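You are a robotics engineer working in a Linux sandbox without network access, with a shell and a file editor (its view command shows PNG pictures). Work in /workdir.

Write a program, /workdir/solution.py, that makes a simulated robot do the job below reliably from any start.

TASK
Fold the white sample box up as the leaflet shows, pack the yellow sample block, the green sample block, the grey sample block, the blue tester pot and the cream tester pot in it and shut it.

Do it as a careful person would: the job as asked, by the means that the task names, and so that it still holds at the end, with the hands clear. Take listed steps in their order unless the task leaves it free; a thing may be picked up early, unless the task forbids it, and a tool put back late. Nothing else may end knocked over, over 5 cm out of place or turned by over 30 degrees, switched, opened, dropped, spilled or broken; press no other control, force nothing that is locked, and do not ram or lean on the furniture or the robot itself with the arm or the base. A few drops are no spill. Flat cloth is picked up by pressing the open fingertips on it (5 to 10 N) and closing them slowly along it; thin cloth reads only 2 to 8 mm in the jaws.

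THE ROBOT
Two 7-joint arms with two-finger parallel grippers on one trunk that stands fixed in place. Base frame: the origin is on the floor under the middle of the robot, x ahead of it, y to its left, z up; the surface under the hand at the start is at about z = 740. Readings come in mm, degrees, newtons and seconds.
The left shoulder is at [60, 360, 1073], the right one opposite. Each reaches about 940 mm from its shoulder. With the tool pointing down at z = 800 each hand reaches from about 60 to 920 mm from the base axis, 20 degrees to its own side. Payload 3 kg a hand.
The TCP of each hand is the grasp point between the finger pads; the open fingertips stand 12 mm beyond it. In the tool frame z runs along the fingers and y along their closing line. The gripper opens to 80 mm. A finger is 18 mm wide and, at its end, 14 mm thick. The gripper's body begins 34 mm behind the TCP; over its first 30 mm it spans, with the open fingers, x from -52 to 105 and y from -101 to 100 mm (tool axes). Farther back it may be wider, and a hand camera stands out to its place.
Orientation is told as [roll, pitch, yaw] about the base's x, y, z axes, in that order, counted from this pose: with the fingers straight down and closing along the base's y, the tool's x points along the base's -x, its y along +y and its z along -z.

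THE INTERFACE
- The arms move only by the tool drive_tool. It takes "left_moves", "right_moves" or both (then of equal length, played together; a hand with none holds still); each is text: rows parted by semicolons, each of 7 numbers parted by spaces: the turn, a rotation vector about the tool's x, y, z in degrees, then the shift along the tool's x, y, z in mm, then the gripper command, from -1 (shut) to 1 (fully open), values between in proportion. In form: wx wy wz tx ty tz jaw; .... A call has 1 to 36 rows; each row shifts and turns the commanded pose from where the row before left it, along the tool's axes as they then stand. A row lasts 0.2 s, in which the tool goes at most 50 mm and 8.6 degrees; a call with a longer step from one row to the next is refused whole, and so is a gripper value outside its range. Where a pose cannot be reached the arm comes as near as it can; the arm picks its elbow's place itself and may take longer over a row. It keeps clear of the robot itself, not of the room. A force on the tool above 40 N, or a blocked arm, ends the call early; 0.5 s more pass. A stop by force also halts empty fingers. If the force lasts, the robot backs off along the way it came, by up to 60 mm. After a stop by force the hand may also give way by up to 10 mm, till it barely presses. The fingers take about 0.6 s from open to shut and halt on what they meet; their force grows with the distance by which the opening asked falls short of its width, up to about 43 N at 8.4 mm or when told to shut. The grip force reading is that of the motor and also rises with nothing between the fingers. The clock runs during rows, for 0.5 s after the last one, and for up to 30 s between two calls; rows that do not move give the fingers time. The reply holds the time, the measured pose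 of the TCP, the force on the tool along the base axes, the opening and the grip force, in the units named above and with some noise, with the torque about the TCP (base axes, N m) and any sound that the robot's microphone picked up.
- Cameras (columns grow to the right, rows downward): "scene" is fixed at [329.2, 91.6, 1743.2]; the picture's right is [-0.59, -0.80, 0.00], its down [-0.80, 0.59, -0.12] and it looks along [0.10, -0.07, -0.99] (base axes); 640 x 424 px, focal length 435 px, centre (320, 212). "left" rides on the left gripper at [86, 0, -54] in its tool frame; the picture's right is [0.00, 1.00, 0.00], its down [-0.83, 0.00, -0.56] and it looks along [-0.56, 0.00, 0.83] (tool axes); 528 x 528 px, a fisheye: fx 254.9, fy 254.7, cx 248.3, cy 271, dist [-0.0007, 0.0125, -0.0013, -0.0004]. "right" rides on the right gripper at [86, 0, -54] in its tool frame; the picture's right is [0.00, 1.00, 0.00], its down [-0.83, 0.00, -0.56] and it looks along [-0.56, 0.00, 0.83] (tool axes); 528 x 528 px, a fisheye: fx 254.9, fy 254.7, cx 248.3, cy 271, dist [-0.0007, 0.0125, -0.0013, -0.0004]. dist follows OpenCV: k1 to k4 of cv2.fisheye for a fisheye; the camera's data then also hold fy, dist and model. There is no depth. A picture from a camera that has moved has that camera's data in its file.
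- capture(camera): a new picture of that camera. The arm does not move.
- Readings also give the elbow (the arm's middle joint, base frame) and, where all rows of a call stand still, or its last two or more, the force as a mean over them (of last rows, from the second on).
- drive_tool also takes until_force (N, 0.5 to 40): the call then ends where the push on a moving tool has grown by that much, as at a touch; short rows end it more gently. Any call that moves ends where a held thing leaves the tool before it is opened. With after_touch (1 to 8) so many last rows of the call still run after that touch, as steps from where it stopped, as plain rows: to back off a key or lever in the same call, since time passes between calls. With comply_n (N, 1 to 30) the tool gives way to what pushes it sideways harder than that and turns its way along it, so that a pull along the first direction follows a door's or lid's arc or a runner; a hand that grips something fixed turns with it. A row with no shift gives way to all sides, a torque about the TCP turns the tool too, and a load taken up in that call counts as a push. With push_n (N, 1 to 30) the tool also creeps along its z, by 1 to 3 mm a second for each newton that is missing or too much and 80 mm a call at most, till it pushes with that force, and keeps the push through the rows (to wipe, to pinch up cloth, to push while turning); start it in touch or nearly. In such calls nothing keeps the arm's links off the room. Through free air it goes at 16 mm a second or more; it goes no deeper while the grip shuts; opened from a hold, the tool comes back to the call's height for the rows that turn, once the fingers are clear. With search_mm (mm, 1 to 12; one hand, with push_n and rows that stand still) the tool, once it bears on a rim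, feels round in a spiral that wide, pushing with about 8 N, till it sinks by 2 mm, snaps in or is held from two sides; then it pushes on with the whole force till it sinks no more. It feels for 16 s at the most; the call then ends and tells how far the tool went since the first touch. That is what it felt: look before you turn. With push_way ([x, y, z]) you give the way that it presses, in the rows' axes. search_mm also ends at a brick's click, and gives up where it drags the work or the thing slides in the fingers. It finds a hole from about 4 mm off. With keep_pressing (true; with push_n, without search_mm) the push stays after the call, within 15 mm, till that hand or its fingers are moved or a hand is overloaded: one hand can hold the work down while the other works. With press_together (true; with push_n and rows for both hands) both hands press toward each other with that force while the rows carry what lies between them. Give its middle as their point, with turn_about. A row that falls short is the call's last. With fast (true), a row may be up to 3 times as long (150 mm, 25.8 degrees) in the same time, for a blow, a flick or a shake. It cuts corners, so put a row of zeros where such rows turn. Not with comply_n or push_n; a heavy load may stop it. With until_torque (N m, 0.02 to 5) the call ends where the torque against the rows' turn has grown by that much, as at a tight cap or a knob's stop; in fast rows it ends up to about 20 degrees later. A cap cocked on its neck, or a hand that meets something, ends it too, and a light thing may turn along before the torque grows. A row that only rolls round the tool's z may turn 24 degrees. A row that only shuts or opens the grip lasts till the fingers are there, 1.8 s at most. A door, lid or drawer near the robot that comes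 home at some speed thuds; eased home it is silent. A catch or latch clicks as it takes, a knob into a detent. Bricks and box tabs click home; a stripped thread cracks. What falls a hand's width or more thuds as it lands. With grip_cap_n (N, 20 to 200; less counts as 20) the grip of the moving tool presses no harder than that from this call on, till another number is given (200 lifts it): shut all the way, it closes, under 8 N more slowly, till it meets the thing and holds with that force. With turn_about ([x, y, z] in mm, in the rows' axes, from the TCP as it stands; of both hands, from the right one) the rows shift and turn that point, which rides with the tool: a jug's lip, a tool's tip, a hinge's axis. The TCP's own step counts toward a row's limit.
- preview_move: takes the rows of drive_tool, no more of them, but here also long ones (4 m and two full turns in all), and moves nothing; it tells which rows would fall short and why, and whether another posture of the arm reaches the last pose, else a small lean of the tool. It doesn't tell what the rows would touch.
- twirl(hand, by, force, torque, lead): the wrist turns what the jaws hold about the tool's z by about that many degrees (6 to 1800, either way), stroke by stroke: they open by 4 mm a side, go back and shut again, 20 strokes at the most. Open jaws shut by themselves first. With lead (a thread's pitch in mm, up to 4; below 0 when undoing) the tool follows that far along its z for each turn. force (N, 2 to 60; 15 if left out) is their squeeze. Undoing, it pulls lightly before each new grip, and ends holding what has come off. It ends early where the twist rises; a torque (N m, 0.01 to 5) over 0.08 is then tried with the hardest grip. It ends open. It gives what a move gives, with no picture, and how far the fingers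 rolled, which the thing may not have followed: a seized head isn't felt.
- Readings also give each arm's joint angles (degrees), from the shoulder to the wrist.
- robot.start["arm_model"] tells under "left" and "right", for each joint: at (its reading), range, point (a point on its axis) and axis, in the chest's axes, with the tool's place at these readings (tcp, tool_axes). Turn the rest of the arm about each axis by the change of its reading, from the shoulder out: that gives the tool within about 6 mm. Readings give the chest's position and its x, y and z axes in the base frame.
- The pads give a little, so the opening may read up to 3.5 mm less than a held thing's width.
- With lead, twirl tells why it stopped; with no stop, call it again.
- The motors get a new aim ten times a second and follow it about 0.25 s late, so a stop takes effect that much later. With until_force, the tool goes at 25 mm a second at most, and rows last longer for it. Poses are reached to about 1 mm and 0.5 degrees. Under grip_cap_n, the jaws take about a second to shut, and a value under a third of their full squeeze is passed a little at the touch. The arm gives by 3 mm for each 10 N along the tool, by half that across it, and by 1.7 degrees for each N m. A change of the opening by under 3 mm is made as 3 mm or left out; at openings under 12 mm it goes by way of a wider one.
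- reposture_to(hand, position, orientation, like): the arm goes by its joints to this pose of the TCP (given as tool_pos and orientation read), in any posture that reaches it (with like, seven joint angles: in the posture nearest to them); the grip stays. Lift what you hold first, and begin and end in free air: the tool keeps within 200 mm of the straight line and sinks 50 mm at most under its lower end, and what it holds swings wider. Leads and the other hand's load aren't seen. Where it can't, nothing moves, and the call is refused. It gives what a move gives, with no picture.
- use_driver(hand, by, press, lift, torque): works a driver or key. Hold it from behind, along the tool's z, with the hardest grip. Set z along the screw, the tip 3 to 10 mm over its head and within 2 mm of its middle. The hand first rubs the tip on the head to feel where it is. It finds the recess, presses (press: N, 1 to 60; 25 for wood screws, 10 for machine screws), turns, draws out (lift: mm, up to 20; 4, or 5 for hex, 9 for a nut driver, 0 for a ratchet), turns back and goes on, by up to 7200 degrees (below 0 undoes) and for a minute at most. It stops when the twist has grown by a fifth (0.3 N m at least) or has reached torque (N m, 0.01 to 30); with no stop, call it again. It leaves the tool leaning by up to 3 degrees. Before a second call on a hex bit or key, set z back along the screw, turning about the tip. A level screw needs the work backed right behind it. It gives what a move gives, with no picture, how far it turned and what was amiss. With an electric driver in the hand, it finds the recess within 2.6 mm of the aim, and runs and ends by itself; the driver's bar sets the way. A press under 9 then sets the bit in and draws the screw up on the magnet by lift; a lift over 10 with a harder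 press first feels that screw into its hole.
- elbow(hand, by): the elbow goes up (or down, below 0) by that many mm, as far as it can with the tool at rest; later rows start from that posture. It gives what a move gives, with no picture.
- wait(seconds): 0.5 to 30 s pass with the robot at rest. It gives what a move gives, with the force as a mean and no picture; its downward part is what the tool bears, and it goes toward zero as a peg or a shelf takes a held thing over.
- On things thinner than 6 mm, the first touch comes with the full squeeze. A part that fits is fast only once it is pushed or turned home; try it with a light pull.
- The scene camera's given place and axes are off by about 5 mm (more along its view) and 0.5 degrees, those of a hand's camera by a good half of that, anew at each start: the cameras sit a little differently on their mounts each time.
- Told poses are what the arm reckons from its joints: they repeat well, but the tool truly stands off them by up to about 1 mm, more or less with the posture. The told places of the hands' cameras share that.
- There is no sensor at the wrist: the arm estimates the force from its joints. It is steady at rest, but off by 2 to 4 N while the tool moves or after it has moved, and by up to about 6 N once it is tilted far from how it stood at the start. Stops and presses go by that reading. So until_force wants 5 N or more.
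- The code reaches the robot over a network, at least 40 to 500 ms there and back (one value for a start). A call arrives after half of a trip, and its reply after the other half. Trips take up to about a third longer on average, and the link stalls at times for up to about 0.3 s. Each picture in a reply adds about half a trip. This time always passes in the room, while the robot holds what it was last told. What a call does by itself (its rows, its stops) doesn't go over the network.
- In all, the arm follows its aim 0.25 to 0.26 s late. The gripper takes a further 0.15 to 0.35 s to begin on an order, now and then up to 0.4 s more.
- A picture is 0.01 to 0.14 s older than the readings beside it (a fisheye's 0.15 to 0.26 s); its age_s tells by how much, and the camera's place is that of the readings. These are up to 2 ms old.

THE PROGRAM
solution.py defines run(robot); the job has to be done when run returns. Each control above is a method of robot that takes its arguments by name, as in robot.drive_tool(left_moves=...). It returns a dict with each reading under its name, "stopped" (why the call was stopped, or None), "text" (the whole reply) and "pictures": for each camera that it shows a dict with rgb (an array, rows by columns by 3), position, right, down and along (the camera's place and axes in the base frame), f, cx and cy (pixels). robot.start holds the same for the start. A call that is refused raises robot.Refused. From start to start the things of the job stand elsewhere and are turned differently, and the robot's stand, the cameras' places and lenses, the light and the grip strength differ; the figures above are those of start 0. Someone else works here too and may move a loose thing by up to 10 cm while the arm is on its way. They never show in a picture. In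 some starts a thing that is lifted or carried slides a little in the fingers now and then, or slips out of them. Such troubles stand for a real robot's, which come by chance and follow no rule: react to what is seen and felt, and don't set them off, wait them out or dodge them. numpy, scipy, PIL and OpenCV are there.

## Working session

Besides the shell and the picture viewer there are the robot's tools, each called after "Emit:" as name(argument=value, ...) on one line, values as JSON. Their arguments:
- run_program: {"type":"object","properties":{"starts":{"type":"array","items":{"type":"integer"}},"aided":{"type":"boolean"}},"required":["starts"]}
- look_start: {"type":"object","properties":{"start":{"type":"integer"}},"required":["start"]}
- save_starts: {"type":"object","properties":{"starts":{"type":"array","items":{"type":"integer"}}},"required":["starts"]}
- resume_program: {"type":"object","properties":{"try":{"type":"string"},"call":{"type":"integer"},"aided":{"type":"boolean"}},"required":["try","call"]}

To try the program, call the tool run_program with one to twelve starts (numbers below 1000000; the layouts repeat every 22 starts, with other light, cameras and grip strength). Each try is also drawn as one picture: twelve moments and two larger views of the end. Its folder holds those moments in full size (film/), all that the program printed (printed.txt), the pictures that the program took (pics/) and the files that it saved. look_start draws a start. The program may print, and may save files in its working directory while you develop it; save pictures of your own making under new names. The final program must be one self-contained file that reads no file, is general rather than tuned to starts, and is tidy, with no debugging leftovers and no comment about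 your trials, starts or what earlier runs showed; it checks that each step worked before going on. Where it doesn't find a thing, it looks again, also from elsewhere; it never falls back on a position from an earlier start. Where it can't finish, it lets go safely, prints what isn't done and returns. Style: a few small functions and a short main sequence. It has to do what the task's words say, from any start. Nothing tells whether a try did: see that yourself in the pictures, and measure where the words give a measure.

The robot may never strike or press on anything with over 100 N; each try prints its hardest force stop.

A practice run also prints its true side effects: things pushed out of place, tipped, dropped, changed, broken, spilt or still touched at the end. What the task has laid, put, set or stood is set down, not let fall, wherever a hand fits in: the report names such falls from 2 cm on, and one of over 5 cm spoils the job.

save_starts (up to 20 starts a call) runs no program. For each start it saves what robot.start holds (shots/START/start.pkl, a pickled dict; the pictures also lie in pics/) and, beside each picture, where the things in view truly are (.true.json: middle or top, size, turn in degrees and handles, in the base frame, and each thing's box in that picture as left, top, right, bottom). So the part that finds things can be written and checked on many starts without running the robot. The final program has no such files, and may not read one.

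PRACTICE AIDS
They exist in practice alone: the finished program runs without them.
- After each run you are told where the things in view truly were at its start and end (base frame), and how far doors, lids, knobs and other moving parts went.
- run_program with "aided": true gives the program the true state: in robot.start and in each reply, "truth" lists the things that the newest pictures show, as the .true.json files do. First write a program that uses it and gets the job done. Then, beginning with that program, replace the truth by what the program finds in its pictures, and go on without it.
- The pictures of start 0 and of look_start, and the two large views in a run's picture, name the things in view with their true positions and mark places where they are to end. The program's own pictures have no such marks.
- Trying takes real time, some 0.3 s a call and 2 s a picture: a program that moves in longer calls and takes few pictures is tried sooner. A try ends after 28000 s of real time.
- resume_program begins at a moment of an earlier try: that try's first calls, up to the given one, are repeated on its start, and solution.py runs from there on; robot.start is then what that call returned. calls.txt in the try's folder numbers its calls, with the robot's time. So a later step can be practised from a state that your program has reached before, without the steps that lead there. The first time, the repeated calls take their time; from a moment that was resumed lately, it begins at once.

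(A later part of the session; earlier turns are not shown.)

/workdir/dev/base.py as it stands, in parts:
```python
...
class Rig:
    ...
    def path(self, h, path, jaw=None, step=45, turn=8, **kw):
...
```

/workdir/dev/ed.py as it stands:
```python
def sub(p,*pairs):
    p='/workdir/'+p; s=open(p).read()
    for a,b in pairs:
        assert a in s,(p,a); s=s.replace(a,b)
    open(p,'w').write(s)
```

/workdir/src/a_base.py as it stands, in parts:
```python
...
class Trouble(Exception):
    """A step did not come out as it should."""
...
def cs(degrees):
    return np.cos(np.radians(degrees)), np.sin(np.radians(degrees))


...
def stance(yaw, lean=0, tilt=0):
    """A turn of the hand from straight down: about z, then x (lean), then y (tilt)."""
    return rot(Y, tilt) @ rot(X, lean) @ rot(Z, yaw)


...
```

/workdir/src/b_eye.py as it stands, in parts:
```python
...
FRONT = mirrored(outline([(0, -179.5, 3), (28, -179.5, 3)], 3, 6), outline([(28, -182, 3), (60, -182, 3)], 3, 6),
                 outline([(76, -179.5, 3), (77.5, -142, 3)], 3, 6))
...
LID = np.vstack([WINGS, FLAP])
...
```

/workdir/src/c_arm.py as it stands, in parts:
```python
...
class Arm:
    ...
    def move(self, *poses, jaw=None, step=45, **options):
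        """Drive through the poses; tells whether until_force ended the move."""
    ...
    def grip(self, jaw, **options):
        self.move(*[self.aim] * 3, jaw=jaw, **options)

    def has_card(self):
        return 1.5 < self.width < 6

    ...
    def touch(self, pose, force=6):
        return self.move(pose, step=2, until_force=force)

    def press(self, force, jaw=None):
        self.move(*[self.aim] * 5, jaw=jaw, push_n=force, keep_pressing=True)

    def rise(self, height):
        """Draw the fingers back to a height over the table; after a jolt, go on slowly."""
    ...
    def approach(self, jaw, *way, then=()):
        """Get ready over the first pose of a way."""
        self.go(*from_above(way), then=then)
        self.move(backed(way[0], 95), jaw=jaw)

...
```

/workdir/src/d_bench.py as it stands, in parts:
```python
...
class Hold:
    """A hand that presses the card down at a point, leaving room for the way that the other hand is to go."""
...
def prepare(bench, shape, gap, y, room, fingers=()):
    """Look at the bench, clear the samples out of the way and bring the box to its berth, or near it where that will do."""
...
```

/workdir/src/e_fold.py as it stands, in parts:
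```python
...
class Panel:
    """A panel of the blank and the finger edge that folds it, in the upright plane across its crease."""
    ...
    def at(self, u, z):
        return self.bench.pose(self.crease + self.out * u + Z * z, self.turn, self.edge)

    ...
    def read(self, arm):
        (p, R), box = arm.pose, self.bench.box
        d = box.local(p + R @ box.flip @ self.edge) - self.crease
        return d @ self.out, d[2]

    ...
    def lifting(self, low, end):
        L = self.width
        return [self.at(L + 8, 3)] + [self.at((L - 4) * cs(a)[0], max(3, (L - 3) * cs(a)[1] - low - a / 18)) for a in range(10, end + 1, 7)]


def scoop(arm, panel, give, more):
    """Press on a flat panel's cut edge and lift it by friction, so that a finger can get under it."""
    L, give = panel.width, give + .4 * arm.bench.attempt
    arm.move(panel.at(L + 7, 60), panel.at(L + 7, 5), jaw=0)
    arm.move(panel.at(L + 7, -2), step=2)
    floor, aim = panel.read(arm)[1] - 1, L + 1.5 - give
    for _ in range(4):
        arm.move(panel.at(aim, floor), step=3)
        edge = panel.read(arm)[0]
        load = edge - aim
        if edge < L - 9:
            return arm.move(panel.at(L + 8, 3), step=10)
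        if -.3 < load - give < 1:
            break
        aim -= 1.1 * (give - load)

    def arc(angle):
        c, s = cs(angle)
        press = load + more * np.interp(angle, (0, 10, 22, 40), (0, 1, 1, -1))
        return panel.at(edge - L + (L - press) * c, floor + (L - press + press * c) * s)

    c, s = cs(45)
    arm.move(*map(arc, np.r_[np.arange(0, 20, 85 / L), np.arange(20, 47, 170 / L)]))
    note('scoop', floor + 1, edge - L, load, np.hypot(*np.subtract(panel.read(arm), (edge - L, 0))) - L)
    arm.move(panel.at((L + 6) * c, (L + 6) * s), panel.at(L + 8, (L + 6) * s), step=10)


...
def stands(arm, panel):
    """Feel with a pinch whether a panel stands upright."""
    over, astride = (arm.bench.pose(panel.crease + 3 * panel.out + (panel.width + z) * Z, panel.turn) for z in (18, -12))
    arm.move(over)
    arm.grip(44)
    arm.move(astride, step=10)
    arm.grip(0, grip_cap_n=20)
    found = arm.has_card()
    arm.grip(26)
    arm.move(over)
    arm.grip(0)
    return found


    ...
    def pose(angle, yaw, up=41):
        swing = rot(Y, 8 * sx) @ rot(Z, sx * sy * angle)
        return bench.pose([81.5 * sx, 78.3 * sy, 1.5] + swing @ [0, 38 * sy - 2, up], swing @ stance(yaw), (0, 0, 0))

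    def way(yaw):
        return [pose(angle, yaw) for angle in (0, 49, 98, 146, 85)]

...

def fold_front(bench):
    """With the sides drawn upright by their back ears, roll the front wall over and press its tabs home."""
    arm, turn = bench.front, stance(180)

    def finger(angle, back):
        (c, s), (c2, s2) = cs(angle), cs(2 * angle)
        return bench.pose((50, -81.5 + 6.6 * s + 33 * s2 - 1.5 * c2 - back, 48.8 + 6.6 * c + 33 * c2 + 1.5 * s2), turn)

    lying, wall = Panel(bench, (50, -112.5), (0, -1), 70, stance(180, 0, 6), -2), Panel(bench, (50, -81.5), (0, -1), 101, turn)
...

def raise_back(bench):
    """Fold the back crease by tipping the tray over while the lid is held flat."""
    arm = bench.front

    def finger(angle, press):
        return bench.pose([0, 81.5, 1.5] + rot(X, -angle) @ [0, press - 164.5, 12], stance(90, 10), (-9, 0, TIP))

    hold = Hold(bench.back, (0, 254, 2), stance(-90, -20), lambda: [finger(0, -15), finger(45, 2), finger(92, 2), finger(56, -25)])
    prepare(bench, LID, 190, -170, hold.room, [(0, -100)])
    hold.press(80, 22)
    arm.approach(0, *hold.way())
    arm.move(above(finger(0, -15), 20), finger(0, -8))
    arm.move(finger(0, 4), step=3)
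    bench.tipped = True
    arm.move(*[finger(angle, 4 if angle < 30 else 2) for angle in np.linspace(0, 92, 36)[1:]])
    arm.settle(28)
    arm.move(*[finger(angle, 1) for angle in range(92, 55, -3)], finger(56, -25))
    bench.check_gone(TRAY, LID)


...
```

```bash
cd /workdir && awk '$1>=425 && $1<=460' runs/079_start21/replies.txt | cut -c1-150; echo; grep -h "scoop:" runs/079_start*/replies.txt | awk '{print $2}' | sort | uniq -c | head
```

```text
425 fold_front:1088 B(0.3 79.1 45.6) w65.0 f[-4 8 24] 
426 go:417 F(62.0 -197.0 198.1) w79.5 f[-1 1 0] B(0.6 78.2 45.1) w65.0 f[-3 7 26] 
427 approach:427 F(50.1 -200.2 96.5) w63.6 f[-1 2 0] B(0.6 78.1 45.1) w65.0 f[-2 6 25] 
428 scoop:963 F(40.4 -202.5 5.9) w35.6 f[0 2 0] B(0.6 78.1 45.0) w65.0 f[-4 7 27] 
429 scoop:964 F(40.7 -198.7 3.7) w0.6 f[0 8 8] B(0.6 77.6 45.1) w65.0 f[-2 5 26] 
430 scoop:967 F(40.7 -193.4 4.1) w0.0 f[-1 -4 4] B(0.6 77.6 45.1) w65.0 f[-2 5 25] 
431 scoop:967 F(40.8 -187.2 4.0) w0.0 f[0 -1 1] B(0.6 77.6 45.1) w65.0 f[-2 5 25] 
432 scoop:971 F(40.4 -203.2 4.6) w0.0 f[0 1 0] B(0.6 77.6 45.0) w65.0 f[-2 6 25] 
433 fold_front:1091 F(49.8 -203.9 0.5) w0.0 f[0 1 -1] B(0.7 77.6 45.1) w65.0 f[-2 6 25] 
434 fold_front:1092 F(49.6 -99.3 83.9) w0.0 f[0 0 -3] B(0.9 78.3 44.8) w65.0 f[-2 7 26] 
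435 fold_front:1093 F(49.6 -60.8 67.7) w0.0 f[0 -1 -1] B(0.9 78.1 44.8) w65.0 f[-1 6 25] 
436 fold_front:1095 F(49.8 -68.4 67.7) w16.0 f[0 3 0] B(0.9 78.1 44.7) w65.0 f[-1 5 26] 
437 fold_front:1095 F(50.2 -76.2 67.7) w31.9 f[-1 1 -1] B(0.9 78.1 44.7) w65.0 f[-1 5 26] 
438 fold_front:1095 F(49.8 -84.8 67.1) w50.1 f[-1 2 -1] B(0.9 78.1 44.7) w65.0 f[-1 5 25] 
439 fold_front:1097 F(50.0 -68.7 58.9) w50.1 f[1 1 -1] B(0.9 78.1 44.7) w65.0 f[-1 5 25] 
440 fold_front:1097 F(49.9 -68.8 51.5) w52.9 f[0 1 -1] B(1.0 78.1 44.7) w65.0 f[-1 5 25] 
441 fold_front:1097 F(50.0 -68.9 44.3) w50.1 f[0 1 -1] B(1.0 78.1 44.7) w65.0 f[-1 5 26] 
442 fold_front:1097 F(49.5 -66.4 37.1) w40.9 f[0 0 0] B(1.0 78.1 44.7) w65.0 f[-1 5 25] 
443 fold_front:1097 F(50.0 -67.0 31.3) w33.9 f[0 1 0] B(1.0 78.1 44.7) w65.0 f[-1 5 25] 
444 fold_front:1097 F(50.1 -68.2 25.7) w30.0 f[-1 1 0] B(1.0 78.1 44.7) w65.0 f[-1 5 25] 
445 fold_front:1098 F(49.6 -67.8 13.2) w30.0 f[0 1 1] B(1.0 78.1 44.7) w65.0 f[-1 5 25] 
446 settle:298 F(49.7 -67.8 13.3) w30.0 f[0 1 1] B(1.0 78.1 44.7) w65.0 f[-1 5 25] 
447 rise:349 F(50.1 -67.8 13.0) w30.0 f[0 1 1] B(-0.5 80.1 48.5) w67.2 f[-1 3 -1] 
448 fold_front:1101 F(49.9 -77.6 14.6) w2.8 f[0 -1 -1] B(-0.4 80.4 48.9) w67.2 f[-1 3 -1] 
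449 settle:298 F(49.9 -77.6 14.6) w2.8 f[0 -1 -1] B(-0.4 80.4 48.9) w67.2 f[-1 3 -1] 
450 rise:349 F(49.8 -77.7 14.6) w2.8 f[0 0 -2] B(-0.7 84.4 118.6) w67.2 f[0 2 -2] 
451 settle:298 F(49.8 -77.6 14.7) w2.8 f[0 0 -2] B(-0.7 84.2 118.3) w67.2 f[0 2 -1] 
452 rise:349 F(49.8 -77.7 14.7) w2.8 f[-1 1 -2] B(-0.1 89.2 198.4) w67.2 f[0 3 0] 
453 go:417 F(49.8 -77.5 14.7) w2.8 f[-1 1 -2] 
454 let_go:434 F(49.8 -77.6 14.7) w12.9 f[-1 1 -2] 
455 settle:298 F(49.8 -77.6 14.6) w12.9 f[-1 1 -2] 
456 rise:349 F(49.7 -78.0 118.2) w12.9 f[1 2 -1] 
457 settle:298 F(49.8 -77.8 117.9) w12.9 f[0 2 0] 
458 rise:349 F(50.3 -77.8 198.4) w12.9 f[0 1 -1] 
459 go:417 
460 settle:298 

     47 scoop:963
     47 scoop:964
    126 scoop:967
      4 scoop:971
     43 scoop:982
     43 scoop:984
```

```bash
cd /workdir && W=150 ./pq 79 10 7 7 | head -30; grep -n "fold_front" runs/079_start10/replies.txt | cut -d: -f2- | cut -c1-140 | head -50
```

```text
== 7 fold the front wall t=763 cpu=127
 395 box [442.6 30.8 1.4] 120:0.70 (0.6 -0.2 0.4) lbe=85
 scoop 0.2 -0.8 4.9 -1.0
Trouble: the front wall is not between the fingers
 445 box [445.4 28.9 2.5] 120:0.70 (0.4 -0.1 0.5) lfe=87 rbe=86 wt=10
 scoop 0.0 -2.8 5.3 -2.2
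Trouble: the tabs did not click home
 !! 503 ['let_go:436', 'rise:349'] stopped in row 4 (left hand): the held thing left the tool; the comman [] [-35, 39, 62, 133, -58, 42, -108] [-81, 3
 !! 518 ['g:1318', 'tour:544'] stopped (left hand): the held thing left the tool; the commanded pose [] [-28, 58, 94, 103, -58, 87, -74] [-81, 32, 101
 tour left
 tour right
Trouble: the box is not to be seen
 !! 546 ['g:1318', 'tour:544'] stopped (left hand): the held thing left the tool; the commanded pose [] [-27, 60, 95, 103, -60, 88, -56] [-81, 32, 102
 tour left
 tour right
Trouble: the box is not to be seen
 !! 579 ['tour:546', 'rest:443'] stopped (left hand): the held thing left the tool; the commanded pose [] [-73, 36, 100, 110, -36, 79, 10] [-81, 32, 1
Trouble: the left arm was held up
FAILED AssertionError() []
 fw=89 iw=104 lfe=90 ls=88 l=2 rfe=90 rs=88 wt=65 tilt=26
END 582 rbe=86 rfe=90 rs=88 lfe=90 ls=88 lbe=85 wt=65 fw=89 iw=104 l=2 tilt=26
402 fold_front:1087 B(-0.6 81.2 56.0) w78.4 f[0 -3 0] 
403 fold_front:1087 B(-0.8 82.0 51.0) w78.4 f[-1 -1 2] stopped in row 5 (right hand): the force on the tool changed by as much as was asked;
404 fold_front:1087 B(0.1 79.4 49.1) w76.4 f[0 1 24] 
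405 fold_front:1088 B(-0.1 78.6 46.6) w67.9 f[-3 1 25] 
415 fold_front:1091 F(47.5 -203.1 0.8) w0.0 f[0 -2 1] B(-0.0 77.7 45.4) w67.9 f[0 -1 26] 
416 fold_front:1092 F(48.9 -100.1 84.0) w0.0 f[-1 -2 0] B(0.2 77.7 45.3) w67.9 f[-1 -1 25] 
417 fold_front:1093 F(48.3 -60.7 68.0) w0.0 f[-1 -2 2] B(0.2 77.7 45.3) w68.0 f[-2 -1 26] 
418 fold_front:1095 F(49.0 -68.4 68.3) w16.0 f[0 0 1] B(0.2 77.7 45.3) w68.0 f[-1 -1 25] 
419 fold_front:1095 F(48.8 -76.2 68.5) w32.0 f[-1 0 1] B(0.3 77.7 45.3) w68.0 f[-1 -1 25] 
420 fold_front:1095 F(48.7 -85.3 68.2) w50.1 f[0 0 0] B(0.3 77.7 45.3) w68.0 f[-1 -1 25] 
421 fold_front:1097 F(49.0 -68.9 59.4) w50.1 f[0 -2 -1] B(0.3 77.7 45.3) w68.0 f[-1 -2 25] 
422 fold_front:1097 F(48.7 -69.1 52.3) w53.0 f[0 -1 1] B(0.3 77.7 45.3) w68.0 f[-1 -1 25] 
423 fold_front:1097 F(48.9 -69.1 45.0) w50.1 f[-1 0 2] B(0.3 77.7 45.3) w68.0 f[-1 -1 25] 
424 fold_front:1097 F(48.4 -66.0 37.6) w41.0 f[-1 -2 2] B(0.3 77.7 45.3) w68.0 f[-1 -1 25] 
425 fold_front:1097 F(48.8 -66.9 31.8) w35.0 f[0 -1 3] B(0.3 77.7 45.3) w68.0 f[-1 -1 25] 
426 fold_front:1097 F(48.6 -69.2 26.7) w30.0 f[0 -2 3] B(0.3 77.7 45.3) w68.0 f[-1 -1 25] 
427 fold_front:1098 F(49.0 -67.7 13.7) w30.0 f[0 -3 2] B(0.3 77.7 45.2) w67.9 f[0 -1 25] 
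430 fold_front:1101 F(49.0 -77.6 15.5) w2.9 f[-1 -2 0] B(-0.4 81.2 49.4) w67.3 f[2 -1 2] 
452 fold_front:1087 B(-0.6 81.0 55.8) w78.4 f[0 -1 1] 
453 fold_front:1087 B(-0.7 80.4 48.2) w78.4 f[2 -2 3] stopped in row 6 (right hand): the force on the tool changed by as much as was asked; 
454 fold_front:1087 B(0.0 79.5 46.7) w76.2 f[-2 -1 25] 
455 fold_front:1088 B(-0.4 79.0 45.0) w69.5 f[-3 0 25] 
466 fold_front:1091 F(50.0 -203.4 0.8) w0.0 f[-1 -3 2] B(-0.2 78.6 44.9) w69.2 f[-3 -2 27] 
467 fold_front:1092 F(50.5 -100.0 84.9) w0.0 f[-1 -4 2] B(0.0 78.6 44.9) w69.2 f[-2 -1 27] 
468 fold_front:1093 F(50.5 -59.3 69.4) w0.0 f[-1 -2 7] B(0.0 78.5 45.0) w69.2 f[-2 -1 27] 
469 fold_front:1095 F(50.5 -67.9 68.9) w16.0 f[0 -1 3] B(0.0 78.5 45.0) w69.2 f[-2 -1 27] 
470 fold_front:1095 F(50.5 -76.3 69.0) w32.0 f[0 0 4] B(0.0 78.5 45.0) w69.2 f[-2 -1 27] 
471 fold_front:1095 F(50.4 -85.3 68.9) w50.1 f[1 0 4] B(0.0 78.5 45.0) w69.2 f[-2 -1 27] 
472 fold_front:1097 F(50.4 -69.0 60.0) w49.8 f[0 -5 3] B(0.0 78.5 45.0) w69.2 f[-2 -1 27] 
473 fold_front:1097 F(50.2 -69.1 53.1) w52.6 f[1 -3 4] B(0.0 78.5 45.0) w69.2 f[-2 -1 27] 
474 fold_front:1097 F(50.3 -69.4 46.2) w52.5 f[0 -3 6] B(0.0 78.5 45.0) w69.2 f[-2 -1 27] 
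475 fold_front:1097 F(50.6 -64.5 39.7) w41.0 f[0 0 4] B(0.1 78.6 45.0) w69.2 f[-2 -2 27] 
476 fold_front:1097 F(50.5 -65.4 33.4) w35.2 f[0 -1 7] B(0.2 78.6 45.0) w69.2 f[-2 -2 27] 
477 fold_front:1097 F(50.3 -67.8 26.9) w30.4 f[0 0 4] B(0.2 78.6 45.1) w69.4 f[-2 -1 27] 
478 fold_front:1098 F(50.1 -68.3 13.9) w28.9 f[-3 -1 3] B(0.2 78.5 45.1) w69.4 f[-2 -2 27] 
481 fold_front:1101 F(50.5 -77.9 14.8) w9.2 f[-1 -2 1] B(-0.0 81.1 49.8) w67.3 f[2 -2 0] 
482 fold_front:1104 F(50.7 -77.7 15.8) w12.7 f[-1 -4 3] B(-0.0 81.1 49.8) w67.3 f[2 -2 0] 
483 fold_front:1105 F(50.9 -77.1 5.9) w13.3 f[0 -2 4] B(-0.0 81.2 49.8) w67.3 f[2 -2 0] stopped in row 7 (left hand): the force on the tool 
484 fold_front:1106 F(51.1 -77.1 5.8) w13.3 f[-4 -6 22] B(-0.3 81.1 50.0) w67.3 f[2 -2 0] 
485 fold_front:1101 F(49.9 -79.0 7.8) w9.2 f[0 -2 2] B(-0.0 81.1 49.8) w67.3 f[2 -2 0] 
486 fold_front:1104 F(49.8 -79.0 7.8) w14.2 f[0 -2 2] B(-0.0 81.1 49.8) w67.3 f[2 -2 0] 
487 fold_front:1105 F(50.1 -78.5 6.0) w14.2 f[0 -1 2] B(-0.0 81.1 49.8) w67.3 f[1 -2 0] stopped in row 5 (left hand): the force on the tool 
488 fold_front:1106 F(50.1 -78.0 5.9) w14.4 f[-4 -6 24] B(-0.3 81.1 50.0) w67.3 f[1 -2 -1] 
489 fold_front:1101 F(49.8 -78.6 6.8) w9.2 f[0 -2 0] B(-0.0 81.1 49.8) w67.3 f[1 -1 0] 
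490 fold_front:1104 F(49.8 -78.6 6.8) w14.2 f[0 -2 0] B(-0.0 81.1 49.8) w67.3 f[1 -1 0] 
491 fold_front:1105 F(49.9 -78.3 6.0) w14.6 f[0 -2 3] B(-0.0 81.1 49.8) w67.3 f[0 -1 -1] stopped in row 4 (left hand): the force on the tool
492 fold_front:1106 F(50.0 -78.2 5.7) w14.8 f[-4 -6 23] B(-0.3 81.0 50.0) w67.3 f[0 -1 -1] 
493 fold_front:1101 F(49.7 -78.4 6.7) w9.2 f[-2 -2 1] B(-0.0 81.2 49.8) w67.3 f[1 -1 0] 
494 fold_front:1104 F(49.6 -78.4 6.8) w14.2 f[-1 -2 2] B(-0.0 81.1 49.8) w67.3 f[1 -1 0] 
495 fold_front:1105 F(49.9 -78.1 6.0) w14.2 f[-1 -2 2] B(-0.0 81.2 49.8) w67.3 f[1 -1 0] stopped in row 4 (left hand): the force on the tool
```

```bash
cd /workdir && python3 - <<'EOF'
import sys; sys.path.insert(0,'dev')
from ed import sub
s=open('src/e_fold.py').read()
a=s.index('def fold_front(bench):'); b=s.index('def raise_back(bench):')
new='''def roll_front(bench):
    """Lift the chain of front panels, roll it over the ears and come down astride the double wall."""
    arm, turn = bench.front, stance(180)

    def finger(angle, back):
        (c, s), (c2, s2) = cs(angle), cs(2 * angle)
        return bench.pose((50, -81.5 + 6.6 * s + 33 * s2 - 1.5 * c2 - back, 48.8 + 6.6 * c + 33 * c2 + 1.5 * s2), turn)

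    lying, wall = Panel(bench, (50, -112.5), (0, -1), 70, stance(180, 0, 6), -2), Panel(bench, (50, -81.5), (0, -1), 101, turn)
    hold = Hold(bench.back, (0, 90, 48), stance(-90, -3), lambda: [lying.at(77, 0), finger(35, 14), finger(72, 15)])
    prepare(bench, np.vstack([LID, FRONT]), 185, -5, hold.room, [(50, -205)])
    hold.press(78)
    bench.back.press(26, 67)
    arm.approach(0, *hold.way())
    scoop(arm, lying, 5, 2)
    for low, end in ((10, 66), (15, 87)):
        arm.move(wall.at(109, 60), wall.at(109, .5), step=20)
        arm.move(wall.at(97, 1), *wall.lifting(low, end)[2:], step=8)
    arm.move(*[finger(angle, 14) for angle in range(20, 40, 5)], step=8)
    for jaw in (16, 32, 50):
        arm.move(*[finger(35, 14 + jaw / 2)] * 3, jaw=jaw)
    for angle, jaw in ((42, 50), (48, 52), (54, 51), (60, 41), (66, 35), (72, 30)):
        with suppress(Trouble):
            arm.move(*[finger(angle, jaw / 2)] * 3, jaw=jaw)
    with suppress(Trouble):
        arm.move(bench.pose((50, -68.4, 12.5), turn), step=4)
    bench.back.rise(72)


def fold_front(bench):
    """With the sides drawn upright by their back ears, roll the front wall over and press its tabs home with the palm."""
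    arm, turn = bench.front, stance(180)
    if not bench.clicks:
        roll_front(bench)
    for jaw in (14, 14, 13, 18, 14, 13):
        with suppress(Trouble):
            arm.move(*[bench.pose((50, -78.2, 14.5), turn)] * 4, jaw=0, grip_cap_n=200)
            if arm.width < 6:
                break
            arm.grip(jaw)
            arm.touch(bench.pose((50, -78.2, 1), turn), 12)
            arm.move(*[arm.aim] * 8, push_n=22)
            arm.aim = arm.pose
            if not bench.clicks:
                arm.move(*[arm.aim] * 8, jaw=0, push_n=22)
                arm.aim = arm.pose
        if bench.clicks:
            break
    arm.grip(50)
    if not bench.clicks:
        raise Trouble('the tabs did not click home')


'''
open('src/e_fold.py','w').write(s[:a]+new+s[b:])
sub('src/e_fold.py',("""    arm.move(panel.at(L + 7, 60), panel.at(L + 7, 5), jaw=0)
""","""    arm.move(panel.at(L + 7, 60))
    arm.grip(0, grip_cap_n=200)
    arm.move(panel.at(L + 7, 5))
"""),("""    arm.grip(0, grip_cap_n=20)
    found = arm.has_card()
""","""    with suppress(Trouble):
        arm.grip(0, grip_cap_n=20)
    found = arm.has_card()
"""),("""    arm.move(over)
    arm.grip(0)
    return found""","""    arm.move(over)
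    return found"""))
EOF
grep -h -B3 -A1 "heard" runs/079_start4/log.txt | head; grep "fold_front:110[1-9]" runs/079_start4/replies.txt runs/079_start7/replies.txt runs/079_start18/replies.txt runs/079_start6/replies.txt | cut -c10-110
```

```text
== 7 fold the front wall t=588 cpu=74
    call 267 box [432.6   3.3  -2.1] 4:0.12 4:0.72 104:0.12 104:0.72 8:0.85 120:0.85 (1.6 0.3 -0.1) rs=80
    scoop 0.2 1.3 4.8 -1.2
    >> call 302 ['heard: click, click']
== 8 fold the back wall up t=689 cpu=85
start4/replies.txt:300 fold_front:1101 F(50.7 -77.6 15.3) w9.3 f[2 -1 3] B(0.5 80.5 50.8) w66.6 f[1 -
start4/replies.txt:301 fold_front:1104 F(50.8 -77.6 14.1) w14.1 f[0 0 2] B(0.5 80.5 50.8) w66.6 f[1 -
start4/replies.txt:302 fold_front:1105 F(50.7 -77.3 4.7) w14.1 f[-1 -2 9] B(0.4 80.5 50.9) w66.6 f[1 
start4/replies.txt:303 fold_front:1106 F(50.8 -76.3 3.8) w14.1 f[-4 -4 22] B(0.2 80.5 51.0) w66.6 f[1
start4/replies.txt:304 fold_front:1109 F(50.5 -76.4 3.9) w40.2 f[0 -2 0] B(0.5 80.5 50.8) w66.6 f[1 -
start7/replies.txt:365 fold_front:1101 F(48.9 -77.4 16.0) w18.4 f[-1 -1 2] B(-0.4 81.2 49.5) w67.0 f[
start7/replies.txt:366 fold_front:1104 F(49.0 -77.2 15.8) w18.4 f[-1 -1 1] B(-0.4 81.2 49.5) w67.0 f[
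start7/replies.txt:367 fold_front:1105 F(48.9 -76.8 15.2) w17.3 f[0 -2 2] B(-0.3 81.1 49.5) w67.0 f[3
start7/replies.txt:368 fold_front:1106 F(49.1 -76.8 14.7) w17.2 f[-1 -2 21] B(-0.5 81.2 49.6) w67.0 f
start7/replies.txt:369 fold_front:1101 F(49.5 -78.3 12.7) w9.4 f[-4 -1 20] B(-0.6 81.2 49.6) w67.0 f[
start7/replies.txt:370 fold_front:1104 F(49.3 -78.5 12.7) w14.3 f[0 1 0] B(-0.3 81.1 49.5) w67.0 f[2 
start7/replies.txt:371 fold_front:1105 F(50.4 -79.4 4.5) w14.3 f[-2 -1 -1] B(-0.3 81.1 49.5) w67.0 f[
start7/replies.txt:372 fold_front:1106 F(50.5 -77.8 3.7) w14.3 f[-3 -3 21] B(-0.6 81.2 49.6) w67.0 f[
start7/replies.txt:373 fold_front:1109 F(50.4 -77.7 3.9) w40.3 f[0 -1 0] B(-0.3 81.1 49.5) w67.0 f[2 
start18/replies.txt:367 fold_front:1101 F(48.9 -77.6 15.0) w9.4 f[0 -3 0] B(1.0 80.9 49.0) w68.6 f[0 
start18/replies.txt:368 fold_front:1104 F(48.9 -76.6 15.5) w14.3 f[0 -2 0] B(1.0 81.1 49.0) w68.6 f[1
start18/replies.txt:369 fold_front:1105 F(49.2 -76.7 5.8) w14.3 f[-2 -4 10] B(0.8 81.0 49.1) w68.6 f[
start18/replies.txt:370 fold_front:1106 F(49.1 -76.2 5.7) w14.3 f[-2 -5 22] B(0.7 81.0 49.2) w68.6 f[
start18/replies.txt:371 fold_front:1101 F(50.0 -78.5 7.4) w9.2 f[-1 -2 1] B(1.0 81.0 49.0) w68.6 f[1 
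start18/replies.txt:372 fold_front:1104 F(50.0 -78.5 7.4) w14.2 f[-1 -2 1] B(1.0 81.0 49.0) w68.6 f[1
start18/replies.txt:373 fold_front:1105 F(50.1 -77.9 4.7) w14.2 f[-1 -1 2] B(0.9 81.0 49.0) w68.6 f[0
start18/replies.txt:374 fold_front:1106 F(50.1 -77.2 4.0) w14.6 f[-2 -1 20] B(0.7 81.1 49.1) w68.6 f[
start18/replies.txt:375 fold_front:1109 F(50.0 -77.1 4.2) w40.2 f[-1 -1 0] B(1.0 81.0 49.0) w68.6 f[1
start6/replies.txt:408 fold_front:1101 F(50.1 -77.8 16.0) w12.4 f[-2 -1 3] B(0.3 80.4 47.9) w66.7 f[0
start6/replies.txt:409 fold_front:1104 F(50.1 -78.3 15.5) w14.3 f[-2 -1 1] B(0.2 80.3 47.8) w66.7 f[0
start6/replies.txt:410 fold_front:1105 F(50.3 -77.3 4.5) w14.3 f[-3 -1 8] B(0.1 80.3 47.7) w66.7 f[0 
start6/replies.txt:411 fold_front:1106 F(50.5 -75.9 3.5) w14.3 f[-6 -3 23] B(-0.2 80.3 48.0) w66.7 f[
start6/replies.txt:412 fold_front:1109 F(51.1 -75.6 3.5) w40.3 f[-3 -1 1] B(0.2 80.4 47.6) w66.7 f[-1
```

```bash
cd /workdir && python3 - <<'EOF'
import sys; sys.path.insert(0,'dev')
from ed import sub
sub('src/e_fold.py',("""    if not bench.clicks:
        roll_front(bench)
    for jaw""","""    if bench.clicks:
        return
    roll_front(bench)
    for jaw"""))
EOF
./mk 7 && python3 -c "import ast;ast.parse(open('solution.py').read())"
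```

```text
(no output)
```

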